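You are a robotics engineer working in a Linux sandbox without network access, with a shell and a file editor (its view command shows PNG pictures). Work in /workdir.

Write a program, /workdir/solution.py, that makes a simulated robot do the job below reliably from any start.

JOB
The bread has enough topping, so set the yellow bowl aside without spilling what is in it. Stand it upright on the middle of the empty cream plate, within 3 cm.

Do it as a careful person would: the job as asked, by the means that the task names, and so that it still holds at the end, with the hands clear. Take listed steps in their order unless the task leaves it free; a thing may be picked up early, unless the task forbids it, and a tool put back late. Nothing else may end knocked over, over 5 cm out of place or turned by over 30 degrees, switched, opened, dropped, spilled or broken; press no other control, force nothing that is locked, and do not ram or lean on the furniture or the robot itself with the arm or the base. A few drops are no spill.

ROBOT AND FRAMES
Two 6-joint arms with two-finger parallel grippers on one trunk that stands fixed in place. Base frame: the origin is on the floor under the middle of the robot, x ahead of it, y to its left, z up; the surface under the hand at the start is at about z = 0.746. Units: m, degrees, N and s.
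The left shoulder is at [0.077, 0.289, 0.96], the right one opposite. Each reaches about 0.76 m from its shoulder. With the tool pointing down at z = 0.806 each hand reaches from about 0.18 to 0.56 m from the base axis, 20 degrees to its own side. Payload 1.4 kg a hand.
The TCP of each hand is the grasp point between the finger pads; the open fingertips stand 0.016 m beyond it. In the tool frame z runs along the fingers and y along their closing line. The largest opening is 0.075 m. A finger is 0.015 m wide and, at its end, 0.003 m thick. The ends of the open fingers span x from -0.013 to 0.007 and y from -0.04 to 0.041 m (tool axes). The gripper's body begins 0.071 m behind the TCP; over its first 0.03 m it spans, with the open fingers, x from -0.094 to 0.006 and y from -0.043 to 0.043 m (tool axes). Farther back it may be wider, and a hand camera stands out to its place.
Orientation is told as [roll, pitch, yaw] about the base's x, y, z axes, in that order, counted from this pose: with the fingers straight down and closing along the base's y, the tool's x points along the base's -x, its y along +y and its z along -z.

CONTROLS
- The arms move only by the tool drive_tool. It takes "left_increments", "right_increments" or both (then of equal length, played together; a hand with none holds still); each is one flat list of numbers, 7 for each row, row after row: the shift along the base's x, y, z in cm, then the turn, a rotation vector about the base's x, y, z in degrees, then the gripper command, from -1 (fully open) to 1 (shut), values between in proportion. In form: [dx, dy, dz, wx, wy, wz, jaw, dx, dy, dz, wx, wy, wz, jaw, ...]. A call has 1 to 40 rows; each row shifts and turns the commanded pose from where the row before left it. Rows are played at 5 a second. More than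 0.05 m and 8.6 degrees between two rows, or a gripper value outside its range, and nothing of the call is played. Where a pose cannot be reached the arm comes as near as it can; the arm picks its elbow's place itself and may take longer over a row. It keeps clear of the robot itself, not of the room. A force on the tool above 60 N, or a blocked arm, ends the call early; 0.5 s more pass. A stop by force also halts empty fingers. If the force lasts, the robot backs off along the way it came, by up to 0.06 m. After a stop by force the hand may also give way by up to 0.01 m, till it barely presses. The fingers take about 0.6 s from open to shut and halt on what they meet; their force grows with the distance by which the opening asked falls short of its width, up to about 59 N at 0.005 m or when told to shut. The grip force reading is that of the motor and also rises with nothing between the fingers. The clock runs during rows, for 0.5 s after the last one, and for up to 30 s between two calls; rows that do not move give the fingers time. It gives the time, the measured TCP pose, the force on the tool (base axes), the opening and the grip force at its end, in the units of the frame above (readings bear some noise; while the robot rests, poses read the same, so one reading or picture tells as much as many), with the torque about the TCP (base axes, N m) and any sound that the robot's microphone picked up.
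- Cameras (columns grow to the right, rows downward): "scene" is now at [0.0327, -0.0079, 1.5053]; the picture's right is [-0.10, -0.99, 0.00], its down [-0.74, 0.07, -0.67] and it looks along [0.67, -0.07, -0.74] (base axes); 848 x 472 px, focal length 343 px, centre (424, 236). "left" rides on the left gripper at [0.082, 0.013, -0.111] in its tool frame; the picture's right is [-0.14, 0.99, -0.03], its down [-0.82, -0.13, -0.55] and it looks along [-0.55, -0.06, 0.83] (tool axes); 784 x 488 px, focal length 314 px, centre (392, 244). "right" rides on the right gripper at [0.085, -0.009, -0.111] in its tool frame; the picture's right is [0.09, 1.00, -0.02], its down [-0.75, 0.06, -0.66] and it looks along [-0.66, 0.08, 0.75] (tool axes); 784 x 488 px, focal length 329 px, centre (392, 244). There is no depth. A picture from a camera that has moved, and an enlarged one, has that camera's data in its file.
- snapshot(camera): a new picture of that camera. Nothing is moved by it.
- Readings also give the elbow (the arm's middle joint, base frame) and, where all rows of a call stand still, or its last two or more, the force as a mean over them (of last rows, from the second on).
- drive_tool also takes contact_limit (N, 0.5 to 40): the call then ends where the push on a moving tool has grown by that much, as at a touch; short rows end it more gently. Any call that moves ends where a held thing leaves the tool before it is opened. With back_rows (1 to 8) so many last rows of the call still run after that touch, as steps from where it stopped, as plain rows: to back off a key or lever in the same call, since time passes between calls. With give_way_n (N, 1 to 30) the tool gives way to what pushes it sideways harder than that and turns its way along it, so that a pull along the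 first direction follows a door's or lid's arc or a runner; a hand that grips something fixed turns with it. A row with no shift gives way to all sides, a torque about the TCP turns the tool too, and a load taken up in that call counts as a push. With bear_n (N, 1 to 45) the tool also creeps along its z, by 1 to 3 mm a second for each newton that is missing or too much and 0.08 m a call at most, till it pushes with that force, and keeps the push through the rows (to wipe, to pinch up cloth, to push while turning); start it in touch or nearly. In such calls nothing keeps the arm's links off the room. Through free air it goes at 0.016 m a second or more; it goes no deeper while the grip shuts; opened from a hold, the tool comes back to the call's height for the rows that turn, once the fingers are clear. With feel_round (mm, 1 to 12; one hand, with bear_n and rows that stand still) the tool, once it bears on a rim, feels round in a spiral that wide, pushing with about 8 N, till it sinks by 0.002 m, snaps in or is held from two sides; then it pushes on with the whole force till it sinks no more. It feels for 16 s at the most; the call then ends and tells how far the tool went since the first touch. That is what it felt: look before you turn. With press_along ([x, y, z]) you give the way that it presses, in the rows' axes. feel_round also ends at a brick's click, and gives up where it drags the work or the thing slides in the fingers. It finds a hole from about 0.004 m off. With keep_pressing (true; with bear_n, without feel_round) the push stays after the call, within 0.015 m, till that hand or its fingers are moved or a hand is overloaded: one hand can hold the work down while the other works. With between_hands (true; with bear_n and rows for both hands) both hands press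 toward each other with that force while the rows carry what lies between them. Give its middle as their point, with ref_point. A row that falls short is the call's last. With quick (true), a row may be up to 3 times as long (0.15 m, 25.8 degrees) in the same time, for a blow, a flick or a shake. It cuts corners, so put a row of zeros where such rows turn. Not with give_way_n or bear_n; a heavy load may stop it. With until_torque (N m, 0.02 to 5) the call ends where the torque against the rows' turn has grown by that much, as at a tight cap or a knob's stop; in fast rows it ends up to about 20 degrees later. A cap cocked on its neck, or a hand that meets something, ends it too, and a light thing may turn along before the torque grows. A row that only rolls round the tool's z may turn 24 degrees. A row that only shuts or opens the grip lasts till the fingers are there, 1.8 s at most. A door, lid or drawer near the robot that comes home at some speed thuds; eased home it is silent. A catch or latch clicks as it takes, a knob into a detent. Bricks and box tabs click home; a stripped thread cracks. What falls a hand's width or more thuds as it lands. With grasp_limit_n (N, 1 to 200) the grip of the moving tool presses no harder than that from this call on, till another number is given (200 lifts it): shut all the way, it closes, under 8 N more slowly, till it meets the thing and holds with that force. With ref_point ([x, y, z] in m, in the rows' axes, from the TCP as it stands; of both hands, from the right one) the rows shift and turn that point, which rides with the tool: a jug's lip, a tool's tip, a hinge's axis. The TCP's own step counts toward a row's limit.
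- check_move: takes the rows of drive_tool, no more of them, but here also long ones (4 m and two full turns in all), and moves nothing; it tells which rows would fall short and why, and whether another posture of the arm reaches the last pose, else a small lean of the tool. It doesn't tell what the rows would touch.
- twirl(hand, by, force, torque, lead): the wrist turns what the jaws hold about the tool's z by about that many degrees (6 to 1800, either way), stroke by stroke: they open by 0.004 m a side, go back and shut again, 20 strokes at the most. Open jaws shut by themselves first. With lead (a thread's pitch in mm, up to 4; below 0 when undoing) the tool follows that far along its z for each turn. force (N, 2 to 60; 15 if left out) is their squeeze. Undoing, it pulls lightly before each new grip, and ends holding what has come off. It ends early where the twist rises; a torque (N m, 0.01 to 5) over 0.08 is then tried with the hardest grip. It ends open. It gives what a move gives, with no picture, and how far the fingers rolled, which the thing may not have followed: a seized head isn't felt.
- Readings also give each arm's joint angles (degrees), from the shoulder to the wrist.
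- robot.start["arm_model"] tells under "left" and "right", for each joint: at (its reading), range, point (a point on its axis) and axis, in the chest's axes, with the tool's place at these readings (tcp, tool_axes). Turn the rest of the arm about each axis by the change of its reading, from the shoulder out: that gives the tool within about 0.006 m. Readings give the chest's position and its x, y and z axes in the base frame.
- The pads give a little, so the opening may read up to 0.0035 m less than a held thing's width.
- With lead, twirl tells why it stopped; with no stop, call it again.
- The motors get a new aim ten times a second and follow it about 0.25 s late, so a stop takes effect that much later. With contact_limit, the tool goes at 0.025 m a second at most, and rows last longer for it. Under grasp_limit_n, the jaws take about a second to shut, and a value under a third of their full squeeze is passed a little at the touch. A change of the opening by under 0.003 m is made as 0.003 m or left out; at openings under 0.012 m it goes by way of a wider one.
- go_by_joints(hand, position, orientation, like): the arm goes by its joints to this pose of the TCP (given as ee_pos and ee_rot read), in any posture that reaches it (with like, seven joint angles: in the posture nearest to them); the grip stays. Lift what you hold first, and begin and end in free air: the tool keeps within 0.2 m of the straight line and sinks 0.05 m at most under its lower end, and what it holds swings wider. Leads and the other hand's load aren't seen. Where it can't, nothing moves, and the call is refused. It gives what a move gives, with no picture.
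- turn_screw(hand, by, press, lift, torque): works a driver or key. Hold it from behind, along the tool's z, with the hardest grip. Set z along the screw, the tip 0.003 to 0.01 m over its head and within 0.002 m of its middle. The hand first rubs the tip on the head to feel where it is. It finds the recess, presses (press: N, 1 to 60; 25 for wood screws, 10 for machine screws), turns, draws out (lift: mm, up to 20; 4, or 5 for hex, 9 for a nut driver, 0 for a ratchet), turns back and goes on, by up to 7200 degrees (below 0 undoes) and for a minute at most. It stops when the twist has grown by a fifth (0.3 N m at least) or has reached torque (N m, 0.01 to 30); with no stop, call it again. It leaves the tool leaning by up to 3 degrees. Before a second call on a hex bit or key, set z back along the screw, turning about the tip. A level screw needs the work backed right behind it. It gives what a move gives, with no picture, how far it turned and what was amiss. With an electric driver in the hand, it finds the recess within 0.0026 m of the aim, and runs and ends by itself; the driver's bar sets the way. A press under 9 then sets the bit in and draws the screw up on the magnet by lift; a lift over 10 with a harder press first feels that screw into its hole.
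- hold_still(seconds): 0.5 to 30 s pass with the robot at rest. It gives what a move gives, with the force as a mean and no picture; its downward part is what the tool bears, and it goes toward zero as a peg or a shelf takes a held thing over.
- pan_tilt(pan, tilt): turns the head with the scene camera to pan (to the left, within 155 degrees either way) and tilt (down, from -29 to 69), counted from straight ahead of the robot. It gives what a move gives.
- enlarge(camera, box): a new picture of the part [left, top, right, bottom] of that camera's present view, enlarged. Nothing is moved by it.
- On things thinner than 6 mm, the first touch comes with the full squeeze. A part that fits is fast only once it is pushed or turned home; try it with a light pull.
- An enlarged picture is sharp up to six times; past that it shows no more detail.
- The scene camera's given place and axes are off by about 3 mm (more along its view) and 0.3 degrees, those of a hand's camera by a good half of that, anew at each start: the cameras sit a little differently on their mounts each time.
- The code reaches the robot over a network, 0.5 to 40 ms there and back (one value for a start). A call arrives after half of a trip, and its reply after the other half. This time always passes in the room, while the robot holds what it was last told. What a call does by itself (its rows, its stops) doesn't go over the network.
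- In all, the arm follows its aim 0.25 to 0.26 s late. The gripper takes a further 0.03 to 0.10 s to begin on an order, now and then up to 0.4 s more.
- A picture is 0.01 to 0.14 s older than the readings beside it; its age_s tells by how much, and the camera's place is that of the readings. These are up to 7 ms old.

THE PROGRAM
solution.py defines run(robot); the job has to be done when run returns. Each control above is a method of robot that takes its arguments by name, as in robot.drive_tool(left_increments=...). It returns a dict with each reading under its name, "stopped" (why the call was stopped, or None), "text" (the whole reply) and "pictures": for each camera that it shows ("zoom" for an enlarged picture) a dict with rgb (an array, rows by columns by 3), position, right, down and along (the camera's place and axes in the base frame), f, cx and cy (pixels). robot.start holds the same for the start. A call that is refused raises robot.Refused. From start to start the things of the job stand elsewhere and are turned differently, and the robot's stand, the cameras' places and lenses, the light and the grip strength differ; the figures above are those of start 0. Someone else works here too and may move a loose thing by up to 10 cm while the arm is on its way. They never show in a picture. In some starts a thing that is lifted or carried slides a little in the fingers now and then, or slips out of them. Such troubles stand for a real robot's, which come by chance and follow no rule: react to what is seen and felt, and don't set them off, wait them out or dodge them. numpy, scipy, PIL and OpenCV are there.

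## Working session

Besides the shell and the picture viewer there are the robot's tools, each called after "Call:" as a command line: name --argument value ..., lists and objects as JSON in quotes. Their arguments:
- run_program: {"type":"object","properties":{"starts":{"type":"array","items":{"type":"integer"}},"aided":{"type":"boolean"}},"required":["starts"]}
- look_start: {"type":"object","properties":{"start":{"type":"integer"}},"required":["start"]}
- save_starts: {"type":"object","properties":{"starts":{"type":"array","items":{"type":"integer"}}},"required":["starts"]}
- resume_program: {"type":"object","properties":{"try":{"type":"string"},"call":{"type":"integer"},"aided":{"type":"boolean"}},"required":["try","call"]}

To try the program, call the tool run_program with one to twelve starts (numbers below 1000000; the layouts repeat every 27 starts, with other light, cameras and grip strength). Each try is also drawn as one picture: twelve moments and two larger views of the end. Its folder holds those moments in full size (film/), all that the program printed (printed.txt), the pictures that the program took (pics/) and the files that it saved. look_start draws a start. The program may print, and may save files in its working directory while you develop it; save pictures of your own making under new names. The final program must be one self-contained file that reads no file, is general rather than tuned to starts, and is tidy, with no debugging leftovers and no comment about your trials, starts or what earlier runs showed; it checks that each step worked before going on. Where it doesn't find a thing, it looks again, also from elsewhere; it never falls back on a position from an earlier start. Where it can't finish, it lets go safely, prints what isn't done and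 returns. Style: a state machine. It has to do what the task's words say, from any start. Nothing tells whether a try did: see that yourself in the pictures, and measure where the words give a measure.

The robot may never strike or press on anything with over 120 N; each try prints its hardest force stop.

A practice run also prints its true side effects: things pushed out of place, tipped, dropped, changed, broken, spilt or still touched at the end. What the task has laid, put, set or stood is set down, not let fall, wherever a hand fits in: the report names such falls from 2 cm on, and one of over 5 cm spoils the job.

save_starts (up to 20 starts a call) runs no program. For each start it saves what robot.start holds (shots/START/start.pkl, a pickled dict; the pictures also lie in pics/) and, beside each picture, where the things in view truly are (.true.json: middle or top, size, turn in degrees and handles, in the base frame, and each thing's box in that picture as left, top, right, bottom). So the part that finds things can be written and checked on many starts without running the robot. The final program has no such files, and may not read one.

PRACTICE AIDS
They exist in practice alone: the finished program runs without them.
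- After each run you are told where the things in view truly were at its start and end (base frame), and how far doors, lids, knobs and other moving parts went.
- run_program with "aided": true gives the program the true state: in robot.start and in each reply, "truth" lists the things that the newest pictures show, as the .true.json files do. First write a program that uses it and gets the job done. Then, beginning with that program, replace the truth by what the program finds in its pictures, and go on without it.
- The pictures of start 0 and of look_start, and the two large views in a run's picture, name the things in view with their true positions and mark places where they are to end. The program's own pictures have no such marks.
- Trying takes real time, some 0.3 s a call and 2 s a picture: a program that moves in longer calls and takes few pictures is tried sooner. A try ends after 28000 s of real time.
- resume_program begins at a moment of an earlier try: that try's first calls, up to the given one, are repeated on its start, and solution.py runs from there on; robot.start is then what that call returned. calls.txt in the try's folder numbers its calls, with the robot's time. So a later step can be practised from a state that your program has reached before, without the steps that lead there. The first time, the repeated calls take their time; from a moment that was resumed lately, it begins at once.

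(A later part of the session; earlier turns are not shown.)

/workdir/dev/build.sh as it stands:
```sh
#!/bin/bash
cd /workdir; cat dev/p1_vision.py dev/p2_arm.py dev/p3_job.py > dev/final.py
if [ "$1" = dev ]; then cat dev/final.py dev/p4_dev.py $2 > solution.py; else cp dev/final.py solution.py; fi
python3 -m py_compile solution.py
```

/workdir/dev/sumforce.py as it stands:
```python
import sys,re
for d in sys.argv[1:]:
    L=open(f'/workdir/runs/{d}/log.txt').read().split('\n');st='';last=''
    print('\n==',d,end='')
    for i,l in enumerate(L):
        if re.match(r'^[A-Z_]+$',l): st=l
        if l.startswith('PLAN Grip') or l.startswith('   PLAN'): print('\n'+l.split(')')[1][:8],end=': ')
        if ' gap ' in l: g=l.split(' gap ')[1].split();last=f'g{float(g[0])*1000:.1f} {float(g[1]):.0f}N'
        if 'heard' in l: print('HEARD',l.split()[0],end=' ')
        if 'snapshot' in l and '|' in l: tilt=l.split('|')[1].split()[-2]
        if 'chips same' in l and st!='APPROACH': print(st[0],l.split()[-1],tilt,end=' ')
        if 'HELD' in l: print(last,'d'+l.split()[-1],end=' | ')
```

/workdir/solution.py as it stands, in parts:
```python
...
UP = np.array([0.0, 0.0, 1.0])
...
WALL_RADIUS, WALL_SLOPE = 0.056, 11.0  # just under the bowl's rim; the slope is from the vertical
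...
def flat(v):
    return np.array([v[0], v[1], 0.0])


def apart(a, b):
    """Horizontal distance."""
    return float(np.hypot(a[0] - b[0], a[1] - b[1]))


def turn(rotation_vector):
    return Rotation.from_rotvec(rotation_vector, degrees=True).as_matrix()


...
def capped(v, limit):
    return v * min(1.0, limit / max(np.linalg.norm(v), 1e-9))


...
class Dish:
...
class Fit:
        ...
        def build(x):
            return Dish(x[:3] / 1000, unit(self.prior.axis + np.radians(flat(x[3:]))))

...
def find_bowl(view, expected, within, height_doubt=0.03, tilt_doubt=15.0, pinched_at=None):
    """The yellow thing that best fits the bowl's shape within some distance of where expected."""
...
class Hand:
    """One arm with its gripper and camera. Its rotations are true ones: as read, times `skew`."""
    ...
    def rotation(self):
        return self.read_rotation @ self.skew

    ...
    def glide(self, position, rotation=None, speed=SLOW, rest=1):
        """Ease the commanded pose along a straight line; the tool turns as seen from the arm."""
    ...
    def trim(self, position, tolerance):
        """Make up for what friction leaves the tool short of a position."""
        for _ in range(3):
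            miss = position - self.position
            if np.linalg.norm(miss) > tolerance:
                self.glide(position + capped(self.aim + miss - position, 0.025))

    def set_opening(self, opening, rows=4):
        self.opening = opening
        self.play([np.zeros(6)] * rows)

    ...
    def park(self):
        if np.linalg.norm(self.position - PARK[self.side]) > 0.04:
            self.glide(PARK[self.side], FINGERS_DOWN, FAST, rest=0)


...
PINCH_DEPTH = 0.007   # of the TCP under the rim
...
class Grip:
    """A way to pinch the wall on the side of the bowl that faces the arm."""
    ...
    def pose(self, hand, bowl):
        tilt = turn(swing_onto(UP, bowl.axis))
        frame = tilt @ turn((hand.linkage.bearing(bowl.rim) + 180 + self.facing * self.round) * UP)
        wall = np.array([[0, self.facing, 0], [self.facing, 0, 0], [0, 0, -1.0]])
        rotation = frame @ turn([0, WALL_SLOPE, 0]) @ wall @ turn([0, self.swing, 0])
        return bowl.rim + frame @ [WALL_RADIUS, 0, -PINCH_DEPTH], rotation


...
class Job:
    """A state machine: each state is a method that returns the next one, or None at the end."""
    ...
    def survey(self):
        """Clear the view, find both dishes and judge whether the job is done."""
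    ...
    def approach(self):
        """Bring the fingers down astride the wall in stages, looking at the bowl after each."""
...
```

```bash
cd /workdir && python3 dev/sumforce.py $(ls runs | grep ^015); echo; grep -A7 PINCH runs/015_start33/log.txt | head -28 | cut -c1-120
```

```text
== 015_start33
 200 3.5: P 7/14 t1 g4.6 8N d9.0 | C 14/14 t2 g4.6 8N d10.1 | C 14/14 t1 g4.6 8N d10.4 | L 14/14 t0 g4.6 9N d8.6 | W 14/14 t0 W 14/14 t0 
 12 2.0 : P 6/14 t2 g3.7 22N d7.7 | C 14/14 t2 g3.7 22N d9.1 | C 14/14 t0 g3.5 23N d8.3 | L 14/14 t0 g3.5 22N d8.2 | W 14/14 t0 W 14/14 t0 
 7 0 126: P 6/14 t1 g4.6 7N d7.6 | C 14/14 t2 g4.6 8N d9.5 | C 14/14 t3 g4.0 4N d7.5 | L 14/14 t1 g4.0 4N d6.3 | W 14/14 t0 W 14/14 t0 
 200 2.5: P 3/14 t2 g4.5 13N d5.7 | C 0/14 t1 g3.7 8N d1.2 | C 13/14 t1 g3.5 9N d2.4 | L 13/14 t1 g3.5 8N d1.7 | W 13/14 t0 W 14/14 t0 
 12 0 12: P 2/14 t2 g5.0 12N d8.3 | C 13/14 t3 g5.0 12N d10.2 | C 13/14 t4 g4.6 11N d9.0 | L 13/14 t1 g4.6 10N d7.5 | W 13/14 t0 W 14/14 t0 
 200 3.5: P 8/14 t0 g5.0 9N d7.8 | C 13/14 t3 g5.0 8N d7.8 | C 13/13 t1 g5.0 9N d8.4 | L 13/13 t0 g4.8 8N d7.4 | W 13/13 t0 W 13/13 t0 
 12 2.0 : P 5/13 t1 g5.1 12N d9.9 | C 13/13 t3 g5.1 12N d10.9 | HEARD #233 R 0/13 t0 g3.5 0N d10.9 | C 13/13 t0 g3.5 0N d10.9 | C 13/13 t0 g3.5 0N d10.9 | L 13/13 t0 g3.5 0N d10.9 | W 12/13 t0 W 13/13 t0 
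 7 0 131: P 6/13 t1 g4.5 8N d8.1 | C 13/13 t2 g4.5 8N d10.6 | C 13/13 t1 g4.5 8N d10.9 | L 13/13 t1 g4.5 9N d9.2 | W 12/13 t0 W 12/13 t0 
 200 2.5: P 8/13 t2 g4.8 13N d8.7 | C 13/13 t3 g4.8 13N d10.6 | C 13/14 t2 g4.8 14N d9.5 | L 13/14 t1 g4.8 13N d8.6 | W 13/14 t0 W 14/14 t0 
 12 0 12: P 4/14 t1 g5.0 12N d8.1 | C 13/14 t3 g5.0 12N d9.8 | C 13/13 t0 g5.0 12N d9.0 | L 13/13 t0 g5.0 12N d9.2 | W 13/13 t0 W 12/13 t0 
== 015_start36
 200 3.5: P 5/14 t1 g4.9 10N d9.5 | C 14/14 t2 g4.9 10N d12.1 | C 14/14 t1 g4.9 10N d11.2 | L 14/14 t1 g4.9 9N d9.9 | W 14/14 t0 W 13/14 t0 
 12 2.0 : P 11/14 t0 g5.0 15N d9.4 | C 14/14 t2 g5.0 15N d10.4 | C 14/14 t0 g5.0 15N d11.4 | L 14/14 t0 g5.0 15N d9.4 | W 14/14 t0 W 13/14 t0 
 7 0 142: P 14/14 t0 g5.4 10N d10.2 | C 14/14 t3 g5.4 9N d12.0 | C 14/14 t1 g5.4 9N d12.4 | L 14/14 t1 g5.4 9N d10.3 | W 14/14 t0 W 14/14 t0 
 200 2.5: P 14/14 t1 g4.7 20N d7.9 | C 14/14 t2 g4.7 20N d9.7 | C 14/14 t1 g4.7 20N d11.0 | L 14/14 t1 g4.7 20N d7.7 | W 14/14 t0 W 14/14 t0 
 12 0 14: P 14/14 t0 g4.9 14N d10.1 | C 14/14 t2 g4.9 14N d11.1 | C 14/14 t1 g4.9 15N d11.2 | L 14/14 t1 g4.9 14N d10.5 | W 14/14 t0 W 14/14 t0 
 200 3.5: P 11/14 t2 g4.5 8N d12.4 | C 14/14 t2 g4.5 9N d13.7 | C 14/14 t2 g4.5 8N d15.2 | L 14/14 t2 g4.5 8N d11.8 | W 14/14 t0 W 14/14 t0 
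 12 2.0 : P 12/14 t0 g5.2 14N d11.8 | C 14/14 t2 g5.2 13N d11.6 | C 14/14 t1 g5.2 14N d13.3 | L 14/14 t2 g5.2 14N d12.5 | W 13/14 t0 W 14/14 t0 
 7 0 143: P 14/14 t0 g4.9 9N d11.9 | C 14/14 t1 g4.9 10N d13.5 | C 14/14 t1 g4.9 10N d13.7 | L 14/14 t2 g4.9 10N d10.8 | W 14/14 t0 W 14/14 t0 
 200 2.5: P 9/14 t1 g4.7 20N d10.7 | C 14/14 t1 g4.9 21N d10.4 | C 14/14 t1 g4.9 20N d12.8 | L 14/14 t2 g4.9 20N d10.7 | W 13/14 t0 W 14/14 t0 
 12 0 14: P 14/14 t1 g5.0 14N d9.6 | C 14/14 t2 g5.0 15N d12.2 | C 14/14 t1 g5.0 15N d12.6 | L 14/14 t1 g5.0 14N d9.1 | W 14/14 t0 W 13/14 t0 
PINCH
  #16 25.3 r n1 p [499, -322, 785] lag [3, 2, 4] F [0, 1, 2] gap 0.028 0.1 q [99, 24, 90, 33] 
  #17 26.2 r n1 p [498, -322, 785] lag [2, 3, 4] F [1, 1, 1] gap 0.021 0.0 q [99, 24, 90, 33] 
  #18 27.3 r n1 p [498, -322, 785] lag [2, 3, 4] F [0, 0, 2] gap 0.015 0.1 q [99, 24, 90, 33] 
  #19 28.5 r n1 p [498, -322, 785] lag [2, 3, 4] F [-1, 1, 2] gap 0.011 0.0 q [99, 24, 90, 33] 
  #20 29.6 r n1 p [498, -322, 785] lag [2, 3, 4] F [0, 0, 2] gap 0.0061 0.6 q [99, 24, 90, 33] 
  #21 31.2 r n4 p [498, -322, 785] lag [3, 3, 4] F [-1, 0, 2] gap 0.0046 7.9 q [99, 24, 90, 33] 
  #22 snapshot right |  bowl [537, -280, 772] t1 y147.0 | plate [599, 22, 757] t0 y-177.0
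--
PINCH
  #50 57.4 r n1 p [473, -320, 787] lag [2, 1, 4] F [2, 0, 0] gap 0.0269 0.0 q [106, 20, 90, 32] 
  #51 58.1 r n1 p [473, -321, 786] lag [2, 0, 4] F [-1, 0, 2] gap 0.021 0.1 q [106, 20, 90, 32] 
  #52 58.9 r n1 p [473, -321, 786] lag [2, 0, 4] F [0, -1, 1] gap 0.0149 0.1 q [106, 20, 90, 32] 
  #53 59.6 r n1 p [473, -321, 786] lag [2, 0, 4] F [0, 0, 2] gap 0.0118 0.0 q [106, 20, 90, 32] 
  #54 60.5 r n1 p [473, -321, 786] lag [2, 0, 4] F [-1, 0, 1] gap 0.0077 0.1 q [106, 20, 90, 32] 
  #55 62.0 r n4 p [473, -321, 786] lag [2, 0, 4] F [-1, 0, 2] gap 0.0037 22.3 q [106, 20, 90, 32] 
  #56 snapshot right |  bowl [512, -280, 773] t2 y142.0 | plate [599, 22, 757] t0 y-177.0
--
PINCH
  #85 88.5 r n1 p [505, -322, 787] lag [3, 1, 5] F [0, 1, 2] gap 0.0286 0.0 q [97, 24, 90, 33] 
  #86 89.4 r n1 p [503, -321, 786] lag [2, 2, 4] F [-1, 0, 2] gap 0.0216 0.0 q [97, 25, 90, 33] 
  #87 90.1 r n1 p [503, -321, 787] lag [2, 2, 4] F [-1, 1, 2] gap 0.0146 0.1 q [97, 25, 90, 33] 
  #88 90.8 r n1 p [503, -322, 786] lag [2, 2, 4] F [-1, 0, 2] gap 0.0115 0.1 q [97, 25, 90, 33] 
  #89 91.7 r n1 p [503, -322, 786] lag [2, 2, 4] F [-2, -1, 1] gap 0.0074 0.0 q [97, 25, 90, 33] 
  #90 93.2 r n4 p [503, -322, 786] lag [2, 2, 4] F [-1, 0, 1] gap 0.0046 7.4 q [97, 25, 90, 33] 
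  #91 snapshot right |  bowl [541, -280, 773] t1 y138.0 | plate [599, 22, 757] t0 y-177.0
--
PINCH
```

```bash
cd /workdir && awk '/#124 /,/#133 /' runs/015_start33/log.txt | cut -c1-210|sed 's/| plate.*//'; awk '/#228 /,/#240 /' runs/015_start33/log.txt | cut -c1-260|sed 's/| plate.*//'; awk '/#112 /,/#119 /' runs/014_start33/log.txt | cut -c1-210|sed 's/| plate.*//'; python3 dev/rec.py 015_start33:$(awk '/#124 /,/#131 /;/#231 /,/#236 /' runs/015_start33/log.txt | grep snapshot | sed 's/ *#\([0-9]*\).*/\1/' | paste -sd,)
```

```text
  #124 124.3 r n4 p [473, -322, 788] lag [3, 0, 5] F [0, 0, 1] gap 0.0045 12.7 q [106, 21, 90, 32] 
  #125 snapshot right |  bowl [511, -279, 773] t2 y138.0 
      chips same 3/14
      find_bowl [510, -281, 795] t2.4 s0.71/0.70
   HELD [-4, 56, 4] [-0.29  0.16 -0.94] depth 5.7
CARRY
  #126 126.5 r n7 p [466, -320, 818] lag [-7, 0, -12] F [0, 0, -2] gap 0.0037 8.5 q [104, 28, 93, 33] 
  #127 snapshot right |  bowl [505, -280, 795] t1 y138.0 
      chips same 0/14
      find_bowl [504, -277, 818] t1.5 s0.64/0.72
   HELD [-2, 57, 9] [-0.26  0.16 -0.95] depth 1.2
CARRY
  #128 128.1 r n4 p [490, -321, 833] lag [-3, -1, -2] F [-6, 1, -1] gap 0.0035 8.6 q [96, 33, 92, 33] 
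  #129 snapshot right |  bowl [529, -280, 810] t1 y139.0 
      chips same 13/14
      find_bowl [528, -278, 834] t1.5 s0.71/0.71
   HELD [-2, 57, 9] [-0.26  0.18 -0.95] depth 2.4
LOWER
  #130 129.8 r n5 p [495, -321, 806] lag [1, -1, 2] F [0, 1, 2] gap 0.0035 8.3 q [98, 28, 91, 33] 
  #131 snapshot right |  bowl [534, -279, 784] t1 y139.0 
      chips same 13/14
      find_bowl [533, -279, 807] t0.4 s0.70/0.72
  #132 130.8 r n1 p [493, -320, 802] lag [1, -2, 2] F [0, 0, 1] gap 0.0035 8.7 q [98, 27, 91, 33] 
  #133 131.5 r n1 p [493, -320, 800] lag [1, -2, 2] F [1, 0, 0] gap 0.0035 9.5 q [99, 26, 91, 33] 
  #228 219.8 r n1 p [500, -322, 785] lag [3, 0, 3] F [2, 0, 1] gap 0.0077 0.2 q [98, 24, 90, 33] 
  #229 221.3 r n4 p [500, -322, 785] lag [4, 0, 3] F [-2, 1, 1] gap 0.0051 12.4 q [98, 24, 90, 32] 
  #230 snapshot right |  bowl [539, -281, 773] t1 y132.0 
      chips same 5/13
      find_bowl [538, -281, 795] t1.2 s0.66/0.69
   HELD [-5, 56, 2] [-0.29  0.19 -0.94] depth 9.9
CARRY
  #231 223.5 r n7 p [492, -322, 815] lag [-7, -1, -12] F [0, -1, -2] gap 0.0051 12.0 q [97, 30, 91, 33] 
  #232 snapshot right |  bowl [531, -283, 799] t3 y131.0 
      chips same 13/13
      find_bowl [532, -281, 823] t3.1 s0.66/0.68
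   HELD [-6, 57, 3] [-0.29  0.22 -0.93] depth 10.9
CARRY
  #233 225.6 r n6 p [461, -317, 820] lag [-2, 1, -5] F [1, -1, -2] gap 0.0035 0.1 q [109, 23, 89, 32] stopped in row 6 (right hand): the held thing left the tool; the commanded pose is now the measured one heard: thud stopped in row 6 (right hand): the held th
RECOVER
  #234 hold_still {'seconds': 1.0}
  #235 snapshot right |  bowl [531, -235, 772] t0 y130.0 
      chips same 0/13
      find_bowl None
   HELD [-6, 57, 3] [-0.29  0.22 -0.93] depth 10.9
CARRY
  #236 228.4 r n2 p [461, -317, 820] lag [0, 0, -5] F [3, 0, -1] gap 0.0035 0.2 q [109, 24, 89, 32] 
  #237 snapshot right |  bowl [531, -235, 772] t0 y130.0 
      chips same 13/13
      find_bowl None
   HELD [-6, 57, 3] [-0.29  0.22 -0.93] depth 10.9
CARRY
  #238 229.7 r n2 p [461, -317, 821] lag [-2, 0, -5] F [6, -1, -1] gap 0.0035 0.0 q [109, 24, 89, 32] 
  #239 snapshot right |  bowl [531, -235, 772] t0 y130.0 
      chips same 13/13
      find_bowl None
   HELD [-6, 57, 3] [-0.29  0.22 -0.93] depth 10.9
LOWER
  #240 231.6 r n5 p [465, -318, 799] lag [2, 0, 4] F [0, 0, 2] gap 0.0035 0.0 q [111, 18, 89, 32] 
  #112 115.8 r n4 p [474, -323, 787] lag [4, 1, 5] F [0, 0, 2] gap 0.0043 53.2 q [106, 20, 90, 32] 
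  #113 snapshot right |  bowl [513, -281, 773] t1 y131.0 
      chips same 11/14
      find_bowl [513, -282, 795] t1.3 s0.70/0.70
   HELD [-5, 56, 5] [-0.28  0.18 -0.94] depth 7.3
CARRY
  #114 118.1 r n7 p [467, -323, 818] lag [-7, -1, -11] F [-1, 0, -5] gap 0.0042 53.1 q [105, 27, 91, 32]  heard: thud, thud
  #115 snapshot right |  bowl [506, -283, 800] t1 y131.0 
      chips same 1/14
      find_bowl [506, -281, 824] t1.5 s0.69/0.70
   HELD [-5, 57, 5] [-0.28  0.18 -0.94] depth 6.7
CARRY
  #116 119.7 r n4 p [489, -321, 828] lag [-4, -2, -1] F [-6, 0, 0] gap 0.0042 52.8 q [99, 30, 91, 33] 
  #117 snapshot right |  bowl [529, -282, 811] t0 y131.0 
      chips same 10/14
      find_bowl [528, -280, 835] t0.6 s0.68/0.70
   HELD [-4, 57, 5] [-0.28  0.19 -0.94] depth 6.7
LOWER
  #118 121.5 r n5 p [492, -321, 804] lag [-1, -3, 4] F [0, 0, 1] gap 0.0042 53.3 q [100, 25, 91, 33] 
  #119 snapshot right |  bowl [532, -282, 786] t1 y131.0 
```

View /tmp/m.png

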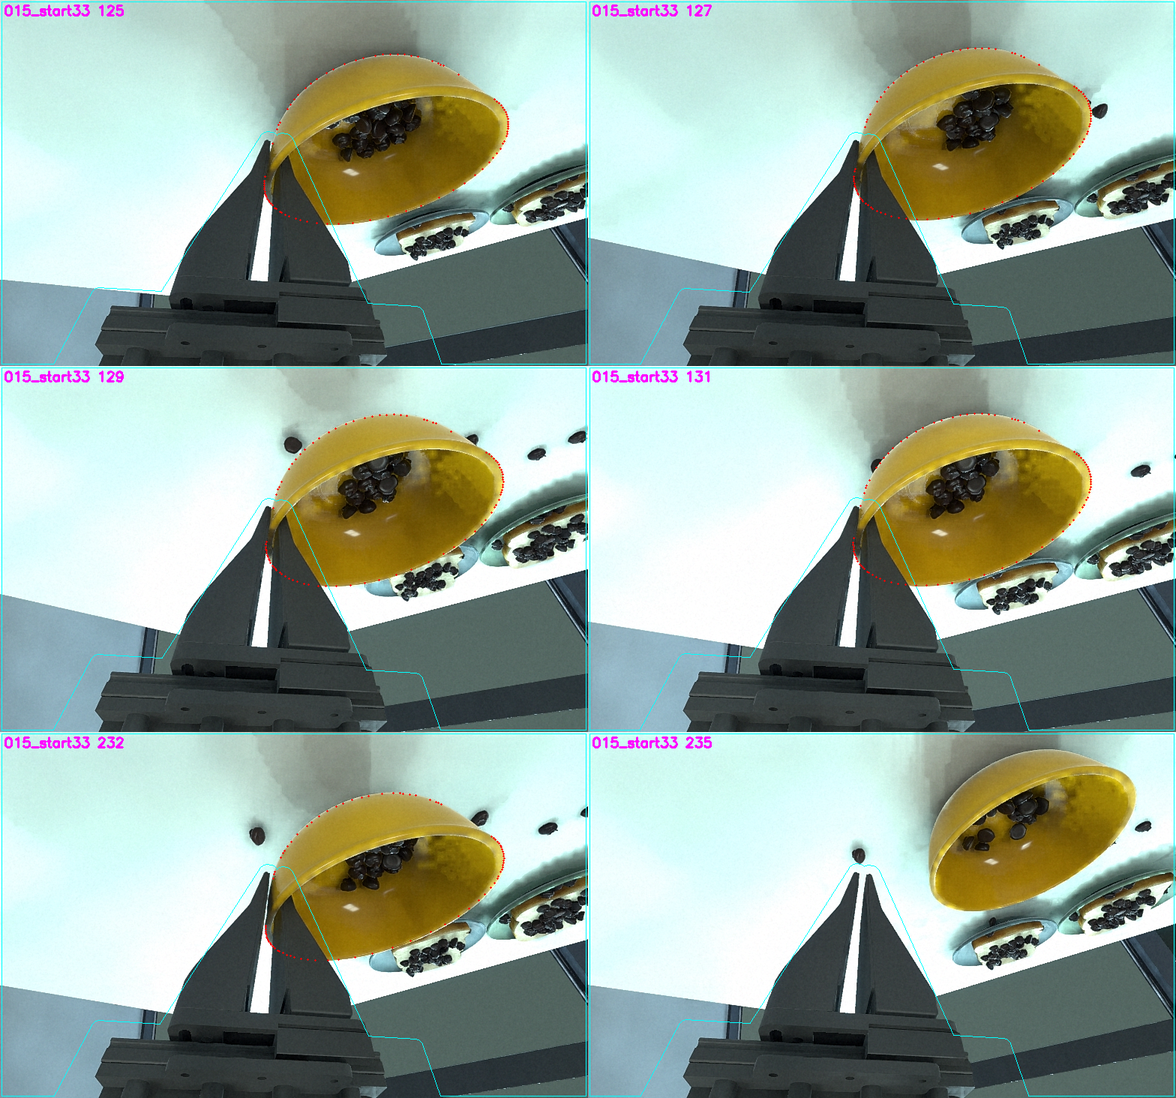

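```bash
cd /workdir && awk '/#116 /,/#123 /' runs/015_start33/log.txt | cut -c1-110; cat > dev/mk_slide.sh <<'E'
#!/bin/bash
cd /workdir; dev/build.sh; cat >> solution.py <<F
SQUEEZE=$1
def run(robot):
    h=Hand(robot,'right');h.opening=0.036
    def show(tag):
        T=robot.snapshot(camera='right')['truth'];b=[t for t in T if t['name']=='yellow bowl'][0];Rz=turn(b['yaw']*UP)
        C=np.array([[*((np.array(t['centre'])-b['centre'])@Rz*1000),t['yaw']-b['yaw']] for t in T if 'chip' in t['name'] and apart(t['centre'],b['centre'])<0.058]).reshape(-1,4)
        D=C[:,None]-show.c[None];same=((np.linalg.norm(D[...,:3],axis=2)<3.5)&(np.abs((D[...,3]+180)%360-180)<12)).any(1);show.c=C
        r=robot.hold_still(seconds=0.5)
        print(tag,((b['centre']-h.position)@h.rotation*1000).round(),'t',b['tilt'],'y',b['yaw'],f'same {same.sum()}/{len(C)} gap',h.gap,r['right_grip_force'],'N')
    show.c=np.zeros((0,4))
    if $3: h.glide(h.aim-$3*h.rotation[:,2]*-0.001)
    show('open')
    for o in (.028,.021,.015,.011,.007): h.set_opening(o,1)
    h.set_opening($2);show('shut')
    h.glide(h.aim+0.047*UP);show('up')
    h.glide(h.aim+[0.03,0,0]);show('moved')
F
E
chmod +x dev/mk_slide.sh; dev/mk_slide.sh 5 0 0
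```

```text
  #116 116.7 r n7 p [477, -321, 792] lag [3, 1, 5] F [0, 1, 1] gap 0.036 0.1 q [105, 22, 90, 32] 
  #117 117.6 r n2 p [474, -321, 788] lag [3, 1, 5] F [0, 2, 2] gap 0.036 0.2 q [106, 21, 90, 32] 
  #118 snapshot right |  bowl [509, -277, 772] t0 y142.0 | plate [599, 22, 757] t0 y-177.0
      chips same 14/14
      find_bowl [508, -277, 794] t0.2 s0.90/0.91
   SKEW [-0.8  0.5  0.3] table 0.744
PINCH
  #119 118.8 r n1 p [474, -321, 788] lag [3, 1, 5] F [0, 1, 1] gap 0.028 0.0 q [106, 21, 90, 32] 
  #120 119.5 r n1 p [474, -321, 788] lag [3, 1, 5] F [1, 0, 2] gap 0.021 0.0 q [106, 21, 90, 32] 
  #121 120.4 r n1 p [474, -321, 788] lag [3, 1, 5] F [0, 1, 2] gap 0.015 0.2 q [106, 21, 90, 32] 
  #122 121.7 r n1 p [474, -321, 788] lag [3, 1, 5] F [0, 0, 2] gap 0.011 0.1 q [106, 21, 90, 32] 
  #123 122.8 r n1 p [474, -321, 788] lag [3, 1, 5] F [1, 0, 3] gap 0.0061 0.0 q [106, 21, 90, 32] 
```

Call:
resume_program --try "015_start33" --call 118 --aided true

```text
start 33: the program crashed; ended at 128 s after 11 calls; force stops 0; side effects: none; picture: runs/016_start33/film.png
truly, at the start (base frame, m): yellow bowl middle [0.535, -0.277, 0.772], turned 151.0 degrees; plate middle [0.599, 0.022, 0.757], turned -177.0 degrees; chocolate chip middle [0.511, -0.254, 0.757], turned -140.0 degrees; chocolate chip middle [0.53, -0.242, 0.77], turned -144.0 degrees; chocolate chip middle [0.516, -0.266, 0.757], turned 113.0 degrees; chocolate chip middle [0.52, -0.257, 0.759], turned 37.0 degrees; chocolate chip middle [0.534, -0.251, 0.766], turned -52.0 degrees; chocolate chip middle [0.522, -0.247, 0.757], turned 72.0 degrees; chocolate chip middle [0.528, -0.24, 0.76], turned -28.0 degrees; chocolate chip middle [0.526, -0.292, 0.757], turned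 92.0 degrees; chocolate chip middle [0.527, -0.279, 0.756], turned 148.0 degrees; chocolate chip middle [0.53, -0.263, 0.757], turned -151.0 degrees; chocolate chip middle [0.531, -0.254, 0.756], turned 111.0 degrees; chocolate chip middle [0.538, -0.274, 0.757], turned 63.0 degrees; chocolate chip middle [0.544, -0.239, 0.764], turned 114.0 degrees; chocolate chip middle [0.545, -0.293, 0.756], turned 151.0 degrees
truly, at the end (base frame, m): yellow bowl middle [0.515, -0.278, 0.772], turned 121.0 degrees; plate middle [0.599, 0.022, 0.757], turned -177.0 degrees; chocolate chip middle [0.511, -0.285, 0.757], turned 55.0 degrees; chocolate chip middle [0.511, -0.272, 0.756], turned 107.0 degrees; chocolate chip middle [0.505, -0.261, 0.757], turned 60.0 degrees; chocolate chip middle [0.53, -0.291, 0.756], turned 109.0 degrees; chocolate chip middle [0.521, -0.271, 0.757], turned 146.0 degrees; chocolate chip middle [0.529, -0.278, 0.757], turned 13.0 degrees; chocolate chip middle [0.537, -0.285, 0.759], turned -66.0 degrees; chocolate chip middle [0.519, -0.262, 0.757], turned -20.0 degrees; chocolate chip middle [0.529, -0.267, 0.756], turned 78.0 degrees; chocolate chip middle [0.512, -0.252, 0.756], turned -134.0 degrees; chocolate chip middle [0.54, -0.277, 0.757], turned 151.0 degrees; chocolate chip middle [0.525, -0.254, 0.757], turned -136.0 degrees; chocolate chip middle [0.538, -0.267, 0.756], turned 170.0 degrees; chocolate chip middle [0.549, -0.284, 0.758], turned 163.0 degrees
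open [ 6. 53. 26.] t 0 y 142.0 same 0/14 gap 0.036 0.2 N
shut [ 1. 54. 26.] t 1 y 137.0 same 12/14 gap 0.0046 8.5 N
Traceback (most recent call last):
  File "solution.py", line 839, in run
    h.glide(h.aim+0.047*UP);show('up')
    ~~~~~~~^^^^^^^^^^^^^^^^
  File "solution.py", line 449, in glide
    self.play(steps + [np.zeros(6)] * rest)
    ~~~~~~~~~^^^^^^^^^^^^^^^^^^^^^^^^^^^^^^
  File "solution.py", line 432, in play
    raise Interrupted(reply["stopped"])
<run_path>.Interrupted: stopped in row 7 (right hand): the held thing left the tool; the commanded pose is now the measured one
```

```bash
cd /workdir && dev/mk_slide.sh 20 0 6
```

```text
(no output)
```

Call:
resume_program --try "015_start33" --call 118 --aided true

```text
start 33: the program ran to its end; ended at 133 s after 17 calls; force stops 0; side effects: bowl yellow is still touched; picture: runs/017_start33/film.png
truly, at the start (base frame, m): yellow bowl middle [0.535, -0.277, 0.772], turned 151.0 degrees; plate middle [0.599, 0.022, 0.757], turned -177.0 degrees; chocolate chip middle [0.511, -0.254, 0.757], turned -140.0 degrees; chocolate chip middle [0.53, -0.242, 0.77], turned -144.0 degrees; chocolate chip middle [0.516, -0.266, 0.757], turned 113.0 degrees; chocolate chip middle [0.52, -0.257, 0.759], turned 37.0 degrees; chocolate chip middle [0.534, -0.251, 0.766], turned -52.0 degrees; chocolate chip middle [0.522, -0.247, 0.757], turned 72.0 degrees; chocolate chip middle [0.528, -0.24, 0.76], turned -28.0 degrees; chocolate chip middle [0.526, -0.292, 0.757], turned 92.0 degrees; chocolate chip middle [0.527, -0.279, 0.756], turned 148.0 degrees; chocolate chip middle [0.53, -0.263, 0.757], turned -151.0 degrees; chocolate chip middle [0.531, -0.254, 0.756], turned 111.0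 degrees; chocolate chip middle [0.538, -0.274, 0.757], turned 63.0 degrees; chocolate chip middle [0.544, -0.239, 0.764], turned 114.0 degrees; chocolate chip middle [0.545, -0.293, 0.756], turned 151.0 degrees
truly, at the end (base frame, m): yellow bowl middle [0.539, -0.286, 0.811], turned 133.0 degrees; plate middle [0.599, 0.022, 0.757], turned -177.0 degrees; chocolate chip middle [0.546, -0.301, 0.795], turned 108.0 degrees; chocolate chip middle [0.535, -0.282, 0.795], turned 159.0 degrees; chocolate chip middle [0.544, -0.288, 0.795], turned 20.0 degrees; chocolate chip middle [0.555, -0.292, 0.795], turned 158.0 degrees; chocolate chip middle [0.544, -0.277, 0.794], turned 82.0 degrees; chocolate chip middle [0.561, -0.303, 0.794], turned 178.0 degrees; chocolate chip middle [0.539, -0.267, 0.796], turned -103.0 degrees; chocolate chip middle [0.553, -0.277, 0.794], turned -160.0 degrees; chocolate chip middle [0.566, -0.292, 0.794], turned 158.0 degrees; chocolate chip middle [0.55, -0.266, 0.794], turned -28.0 degrees; chocolate chip middle [0.563, -0.281, 0.793], turned 28.0 degrees; chocolate chip middle [0.544, -0.259, 0.794], turned -41.0 degrees; chocolate chip middle [0.56, -0.269, 0.793], turned -164.0 degrees; chocolate chip middle [0.558, -0.26, 0.795], turned 86.0 degrees
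open [ 4. 55. 18.] t 0 y 142.0 same 0/14 gap 0.036 0.1 N
shut [-0. 53. 18.] t 1 y 136.0 same 7/14 gap 0.0056 19.9 N
up [-1. 51. 22.] t 5 y 133.0 same 14/14 gap 0.0053 18.8 N
moved [-2. 51. 22.] t 4 y 133.0 same 14/14 gap 0.0053 18.4 N
```

```bash
cd /workdir && dev/mk_slide.sh 20 0 0
```

```text
(no output)
```

Call:
resume_program --try "015_start33" --call 118 --aided true

```text
start 33: the program ran to its end; ended at 132 s after 16 calls; force stops 0; side effects: bowl yellow is still touched; picture: runs/018_start33/film.png
truly, at the start (base frame, m): yellow bowl middle [0.535, -0.277, 0.772], turned 151.0 degrees; plate middle [0.599, 0.022, 0.757], turned -177.0 degrees; chocolate chip middle [0.511, -0.254, 0.757], turned -140.0 degrees; chocolate chip middle [0.53, -0.242, 0.77], turned -144.0 degrees; chocolate chip middle [0.516, -0.266, 0.757], turned 113.0 degrees; chocolate chip middle [0.52, -0.257, 0.759], turned 37.0 degrees; chocolate chip middle [0.534, -0.251, 0.766], turned -52.0 degrees; chocolate chip middle [0.522, -0.247, 0.757], turned 72.0 degrees; chocolate chip middle [0.528, -0.24, 0.76], turned -28.0 degrees; chocolate chip middle [0.526, -0.292, 0.757], turned 92.0 degrees; chocolate chip middle [0.527, -0.279, 0.756], turned 148.0 degrees; chocolate chip middle [0.53, -0.263, 0.757], turned -151.0 degrees; chocolate chip middle [0.531, -0.254, 0.756], turned 111.0 degrees; chocolate chip middle [0.538, -0.274, 0.757], turned 63.0 degrees; chocolate chip middle [0.544, -0.239, 0.764], turned 114.0 degrees; chocolate chip middle [0.545, -0.293, 0.756], turned 151.0 degrees
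truly, at the end (base frame, m): yellow bowl middle [0.534, -0.283, 0.812], turned 138.0 degrees; plate middle [0.599, 0.022, 0.757], turned -177.0 degrees; chocolate chip middle [0.522, -0.295, 0.797], turned 63.0 degrees; chocolate chip middle [0.523, -0.283, 0.797], turned 121.0 degrees; chocolate chip middle [0.543, -0.296, 0.796], turned 120.0 degrees; chocolate chip middle [0.533, -0.277, 0.797], turned 163.0 degrees; chocolate chip middle [0.542, -0.282, 0.797], turned 21.0 degrees; chocolate chip middle [0.528, -0.27, 0.798], turned -7.0 degrees; chocolate chip middle [0.539, -0.271, 0.797], turned 84.0 degrees; chocolate chip middle [0.553, -0.286, 0.797], turned 170.0 degrees; chocolate chip middle [0.558, -0.296, 0.797], turned -178.0 degrees; chocolate chip middle [0.534, -0.262, 0.799], turned -100.0 degrees; chocolate chip middle [0.548, -0.269, 0.797], turned -158.0 degrees; chocolate chip middle [0.529, -0.255, 0.798], turned -56.0 degrees; chocolate chip middle [0.563, -0.283, 0.797], turned 174.0 degrees; chocolate chip middle [0.544, -0.26, 0.797], turned -17.0 degrees
open [ 6. 53. 26.] t 0 y 142.0 same 0/14 gap 0.036 0.1 N
shut [ 2. 53. 25.] t 2 y 138.0 same 12/14 gap 0.0042 21.3 N
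up [ 2. 53. 25.] t 3 y 138.0 same 14/14 gap 0.0043 21.4 N
moved [ 1. 52. 25.] t 3 y 138.0 same 14/14 gap 0.0043 21.2 N
```

```bash
cd /workdir && dev/mk_slide.sh 200 0 6
```

```text
(no output)
```

Call:
resume_program --try "015_start33" --call 118 --aided true

```text
start 33: the program ran to its end; ended at 132 s after 17 calls; force stops 0; side effects: bowl yellow is still touched; picture: runs/019_start33/film.png
truly, at the start (base frame, m): yellow bowl middle [0.535, -0.277, 0.772], turned 151.0 degrees; plate middle [0.599, 0.022, 0.757], turned -177.0 degrees; chocolate chip middle [0.511, -0.254, 0.757], turned -140.0 degrees; chocolate chip middle [0.53, -0.242, 0.77], turned -144.0 degrees; chocolate chip middle [0.516, -0.266, 0.757], turned 113.0 degrees; chocolate chip middle [0.52, -0.257, 0.759], turned 37.0 degrees; chocolate chip middle [0.534, -0.251, 0.766], turned -52.0 degrees; chocolate chip middle [0.522, -0.247, 0.757], turned 72.0 degrees; chocolate chip middle [0.528, -0.24, 0.76], turned -28.0 degrees; chocolate chip middle [0.526, -0.292, 0.757], turned 92.0 degrees; chocolate chip middle [0.527, -0.279, 0.756], turned 148.0 degrees; chocolate chip middle [0.53, -0.263, 0.757], turned -151.0 degrees; chocolate chip middle [0.531, -0.254, 0.756], turned 111.0 degrees; chocolate chip middle [0.538, -0.274, 0.757], turned 63.0 degrees; chocolate chip middle [0.544, -0.239, 0.764], turned 114.0 degrees; chocolate chip middle [0.545, -0.293, 0.756], turned 151.0 degrees
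truly, at the end (base frame, m): yellow bowl middle [0.539, -0.287, 0.811], turned 133.0 degrees; plate middle [0.599, 0.022, 0.757], turned -177.0 degrees; chocolate chip middle [0.546, -0.302, 0.796], turned 119.0 degrees; chocolate chip middle [0.536, -0.281, 0.796], turned 163.0 degrees; chocolate chip middle [0.546, -0.288, 0.796], turned 21.0 degrees; chocolate chip middle [0.555, -0.293, 0.796], turned 162.0 degrees; chocolate chip middle [0.545, -0.277, 0.795], turned 79.0 degrees; chocolate chip middle [0.562, -0.303, 0.796], turned 178.0 degrees; chocolate chip middle [0.54, -0.267, 0.796], turned -101.0 degrees; chocolate chip middle [0.553, -0.276, 0.795], turned -177.0 degrees; chocolate chip middle [0.566, -0.291, 0.795], turned 168.0 degrees; chocolate chip middle [0.551, -0.267, 0.795], turned -27.0 degrees; chocolate chip middle [0.564, -0.28, 0.794], turned 35.0 degrees; chocolate chip middle [0.546, -0.259, 0.795], turned -58.0 degrees; chocolate chip middle [0.562, -0.269, 0.795], turned -148.0 degrees; chocolate chip middle [0.556, -0.26, 0.796], turned 67.0 degrees
open [ 4. 55. 18.] t 0 y 142.0 same 0/14 gap 0.036 0.1 N
shut [-1. 52. 20.] t 0 y 134.0 same 10/14 gap 0.005 53.2 N
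up [-2. 52. 23.] t 4 y 133.0 same 13/14 gap 0.0048 53.1 N
moved [-3. 50. 22.] t 3 y 133.0 same 14/14 gap 0.0048 53.1 N
```

```bash
cd /workdir && dev/mk_slide.sh 12 0 6
```

```text
(no output)
```

Call:
resume_program --try "015_start33" --call 118 --aided true

```text
start 33: the program ran to its end; ended at 132 s after 17 calls; force stops 0; side effects: bowl yellow is still touched; picture: runs/020_start33/film.png
truly, at the start (base frame, m): yellow bowl middle [0.535, -0.277, 0.772], turned 151.0 degrees; plate middle [0.599, 0.022, 0.757], turned -177.0 degrees; chocolate chip middle [0.511, -0.254, 0.757], turned -140.0 degrees; chocolate chip middle [0.53, -0.242, 0.77], turned -144.0 degrees; chocolate chip middle [0.516, -0.266, 0.757], turned 113.0 degrees; chocolate chip middle [0.52, -0.257, 0.759], turned 37.0 degrees; chocolate chip middle [0.534, -0.251, 0.766], turned -52.0 degrees; chocolate chip middle [0.522, -0.247, 0.757], turned 72.0 degrees; chocolate chip middle [0.528, -0.24, 0.76], turned -28.0 degrees; chocolate chip middle [0.526, -0.292, 0.757], turned 92.0 degrees; chocolate chip middle [0.527, -0.279, 0.756], turned 148.0 degrees; chocolate chip middle [0.53, -0.263, 0.757], turned -151.0 degrees; chocolate chip middle [0.531, -0.254, 0.756], turned 111.0 degrees; chocolate chip middle [0.538, -0.274, 0.757], turned 63.0 degrees; chocolate chip middle [0.544, -0.239, 0.764], turned 114.0 degrees; chocolate chip middle [0.545, -0.293, 0.756], turned 151.0 degrees
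truly, at the end (base frame, m): yellow bowl middle [0.538, -0.287, 0.811], turned 134.0 degrees; plate middle [0.599, 0.022, 0.757], turned -177.0 degrees; chocolate chip middle [0.547, -0.3, 0.795], turned 110.0 degrees; chocolate chip middle [0.537, -0.279, 0.795], turned 160.0 degrees; chocolate chip middle [0.546, -0.286, 0.795], turned 17.0 degrees; chocolate chip middle [0.556, -0.291, 0.795], turned 160.0 degrees; chocolate chip middle [0.545, -0.275, 0.794], turned 79.0 degrees; chocolate chip middle [0.563, -0.301, 0.795], turned 177.0 degrees; chocolate chip middle [0.54, -0.264, 0.795], turned -103.0 degrees; chocolate chip middle [0.553, -0.275, 0.794], turned -175.0 degrees; chocolate chip middle [0.567, -0.29, 0.794], turned 167.0 degrees; chocolate chip middle [0.55, -0.265, 0.794], turned -29.0 degrees; chocolate chip middle [0.564, -0.279, 0.794], turned 41.0 degrees; chocolate chip middle [0.547, -0.257, 0.794], turned -42.0 degrees; chocolate chip middle [0.561, -0.268, 0.793], turned -170.0 degrees; chocolate chip middle [0.558, -0.258, 0.795], turned 52.0 degrees
open [ 4. 55. 18.] t 0 y 142.0 same 0/14 gap 0.036 0.1 N
shut [-1. 52. 18.] t 1 y 137.0 same 7/14 gap 0.0059 12.3 N
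up [-2. 51. 22.] t 5 y 134.0 same 12/14 gap 0.0056 10.1 N
moved [-3. 49. 21.] t 4 y 134.0 same 14/14 gap 0.0056 10.4 N
```

```bash
cd /workdir && cat > dev/exp_cycles.py <<'E'

import json
def run(robot):
    global SQUEEZE,PINCH_DEPTH,WALL_SLOPE
    rng=np.random.default_rng(int(abs(robot.start['pictures']['scene']['position'][0])*1e6)+SEED)
    heard=[]
    class Spy:
        start=robot.start;Refused=robot.Refused
        def __getattr__(s,n):
            def g(**k):
                r=getattr(robot,n)(**k)
                if 'heard' in r['text']: heard.append(r['text'].count('thud'))
                Spy.last=r
                if 'right_grip_force' in r: Spy.force=r['right_grip_force'];Spy.t=r['time']
                return r
            return g
    job=Job(Spy());job.survey();h=job.hand=job.hands[1];job.grip=Grip(-15,-35,1);job.approach()
    mem=[np.zeros((0,4))];out=open('cycles.jsonl','w')
    def look(pinched):
        v=h.look();T=Spy.last['truth'];b=[t for t in T if t['name']=='yellow bowl'][0];Rz=turn(b['yaw']*UP)
        C=np.array([[*((np.array(t['centre'])-b['centre'])@Rz*1000),t['yaw']-b['yaw']] for t in T if 'chip' in t['name'] and apart(t['centre'],b['centre'])<0.05 and t['centre'][2]>b['centre'][2]-0.02]).reshape(-1,4)
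        D=C[:,None]-mem[0][None];same=((np.linalg.norm(D[...,:3],axis=2)<4.5)&(np.abs((D[...,3]+180)%360-180)<20)).any(1);mem[0]=np.vstack([C,mem[0]])[:42]
        e=Dish(np.array(b['centre'])+0.025*UP+look.bias,UP)
        f=find_bowl(v,e,0.05,0.03,15,h.position if pinched else None) or e
        if not pinched: look.bias=f.rim-0.025*UP-b['centre']
        d=h.position-f.rim;hd=sum(heard);heard.clear()
        return f,dict(same=int(same.sum()),n=len(C),gap=h.gap,F=Spy.force,tilt=b['tilt'],yaw=b['yaw'],ang=float((np.degrees(np.arctan2(d[1],d[0]))-b['yaw'])%360),depth=float(-d@f.axis),axis=(f.axis@h.rotation).round(3).tolist(),rim=(-d@h.rotation).round(4).tolist(),heard=hd,t=Spy.t)
    look.bias=np.zeros(3);home=np.array([0.50,-0.16,0]);sw=-15
    for i in range(CYCLES):
        cfg=draw_cfg(rng,i);SQUEEZE,PINCH_DEPTH,WALL_SLOPE=cfg['F'],cfg['depth'],cfg['slope']
        R=dict(cfg=cfg);bowl,R['open']=look(False);bowl.axis=UP;job.bowl=bowl;g=job.grip=Grip(cfg['swing'],-25,1)
        try:
            p,r=g.pose(h,bowl);p=p+cfg.get('dx',0)*r[:,0];h.glide(p-0.003*UP,r,rest=1);h.trim(p,0.003)
            for o in cfg.get('closing',(0.02,0.011)): h.set_opening(o,1)
            h.set_opening(0);_,R['shut']=look(True)
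            a=rng.uniform(-12,12);to=Dish(bowl.rim+capped(home-flat(bowl.rim)+flat(rng.uniform(-.03,.03,3)),0.06),UP);q,r2=Grip(cfg['swing'],-25+a,1).pose(h,to);z=h.position[2]
            h.glide(h.position+0.045*UP,rest=0);h.glide(flat(q)+(z+0.042)*UP,r2);_,R['up']=look(True)
            h.glide(flat(q)+(z-0.008)*UP)
            h.set_opening(0.014,2);h.set_opening(0.036,2)
        except Interrupted as e:
            R['lost']=str(e)[:80];out.write(json.dumps(R)+'\n');out.flush();R=None
            h.glide(h.position+0.08*UP);h.opening=0.036;job.survey();job.grip=Grip(-15,-25,1);PINCH_DEPTH=0.007
            if job.approach()!=job.pinch: break
        if R: out.write(json.dumps(R)+'\n');out.flush()
    h.glide(h.position+0.08*UP);h.park();robot.pan_tilt(pan=90,tilt=-20)
E
cat > dev/mk_cycles.sh <<'E'
#!/bin/bash
cd /workdir; dev/build.sh; cat dev/exp_cycles.py >> solution.py; cat >> solution.py; python3 -m py_compile solution.py
E
chmod +x dev/mk_cycles.sh; dev/mk_cycles.sh <<'E'
CYCLES=50;SEED=1
def draw_cfg(rng,i): return dict(F=int(rng.choice([10,20,50])),depth=float(rng.uniform(0.002,0.016)) if i>2 else 0.005,slope=float(rng.uniform(6,18)),swing=int([-15,-25,-15,0,10,0][i//3%6]))
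E
```

```text
(no output)
```

Call:
run_program --starts '[3,30,57,84]' --aided true

```text
start 3: the program ran to its end; ended at 775 s after 660 calls; force stops 0; side effects: chip bowl was pushed out of place; picture: runs/021_start3/film.png
truly, at the start (base frame, m): yellow bowl middle [0.564, -0.134, 0.777], turned -151.0 degrees; plate middle [0.622, 0.206, 0.761], turned -67.0 degrees; chocolate chip middle [0.569, -0.112, 0.762], turned -86.0 degrees
truly, at the end (base frame, m): yellow bowl middle [0.505, -0.185, 0.777], turned -118.0 degrees; plate middle [0.622, 0.206, 0.761], turned -67.0 degrees
The bowl stands 34.4 cm from the plate's middle.

start 30: the program ran to its end; ended at 801 s after 676 calls; force stops 0; side effects: chip bowl was pushed out of place; chip bowl was pushed out of place; chip bowl was pushed out of place; chip bowl was pushed out of place; chip bowl was pushed out of place; chip bowl was pushed out of place; picture: runs/021_start30/film.png
truly, at the start (base frame, m): yellow bowl middle [0.564, -0.134, 0.777], turned -151.0 degrees; plate middle [0.622, 0.206, 0.761], turned -67.0 degrees; chocolate chip middle [0.56, -0.105, 0.762], turned -111.0 degrees; chocolate chip middle [0.569, -0.112, 0.762], turned -86.0 degrees; chocolate chip middle [0.589, -0.116, 0.762], turned -94.0 degrees
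truly, at the end (base frame, m): yellow bowl middle [0.514, -0.156, 0.777], turned -70.0 degrees; plate middle [0.622, 0.206, 0.761], turned -67.0 degrees
The bowl stands 34.5 cm from the plate's middle.
The bowl stands 39.7 cm from the plate's middle.
The bowl stands 35.9 cm from the plate's middle.

start 57: the program ran to its end; ended at 763 s after 650 calls; force stops 0; side effects: chip bowl was pushed out of place; picture: runs/021_start57/film.png
truly, at the start (base frame, m): yellow bowl middle [0.564, -0.134, 0.777], turned -151.0 degrees; plate middle [0.622, 0.206, 0.761], turned -67.0 degrees; chocolate chip middle [0.569, -0.112, 0.762], turned -86.0 degrees; chocolate chip middle [0.589, -0.116, 0.762], turned -94.0 degrees
truly, at the end (base frame, m): yellow bowl middle [0.509, -0.158, 0.777], turned 53.0 degrees; plate middle [0.622, 0.206, 0.761], turned -67.0 degrees
The bowl stands 34.5 cm from the plate's middle.

start 84: the program ran to its end; ended at 820 s after 670 calls; force stops 0; side effects: chip bowl was pushed out of place; chip bowl was pushed out of place; picture: runs/021_start84/film.png
truly, at the start (base frame, m): yellow bowl middle [0.564, -0.134, 0.777], turned -151.0 degrees; plate middle [0.622, 0.206, 0.761], turned -67.0 degrees
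truly, at the end (base frame, m): yellow bowl middle [0.524, -0.14, 0.777], turned -39.0 degrees; plate middle [0.622, 0.206, 0.761], turned -67.0 degrees
The bowl stands 34.5 cm from the plate's middle.
The bowl stands 36.1 cm from the plate's middle.
The bowl stands 38.2 cm from the plate's middle.
```

```bash
cd /workdir && wc -l runs/021*/cycles.jsonl
```

```text
    50 runs/021_start3/cycles.jsonl
    50 runs/021_start30/cycles.jsonl
    50 runs/021_start57/cycles.jsonl
    50 runs/021_start84/cycles.jsonl
   200 total
```

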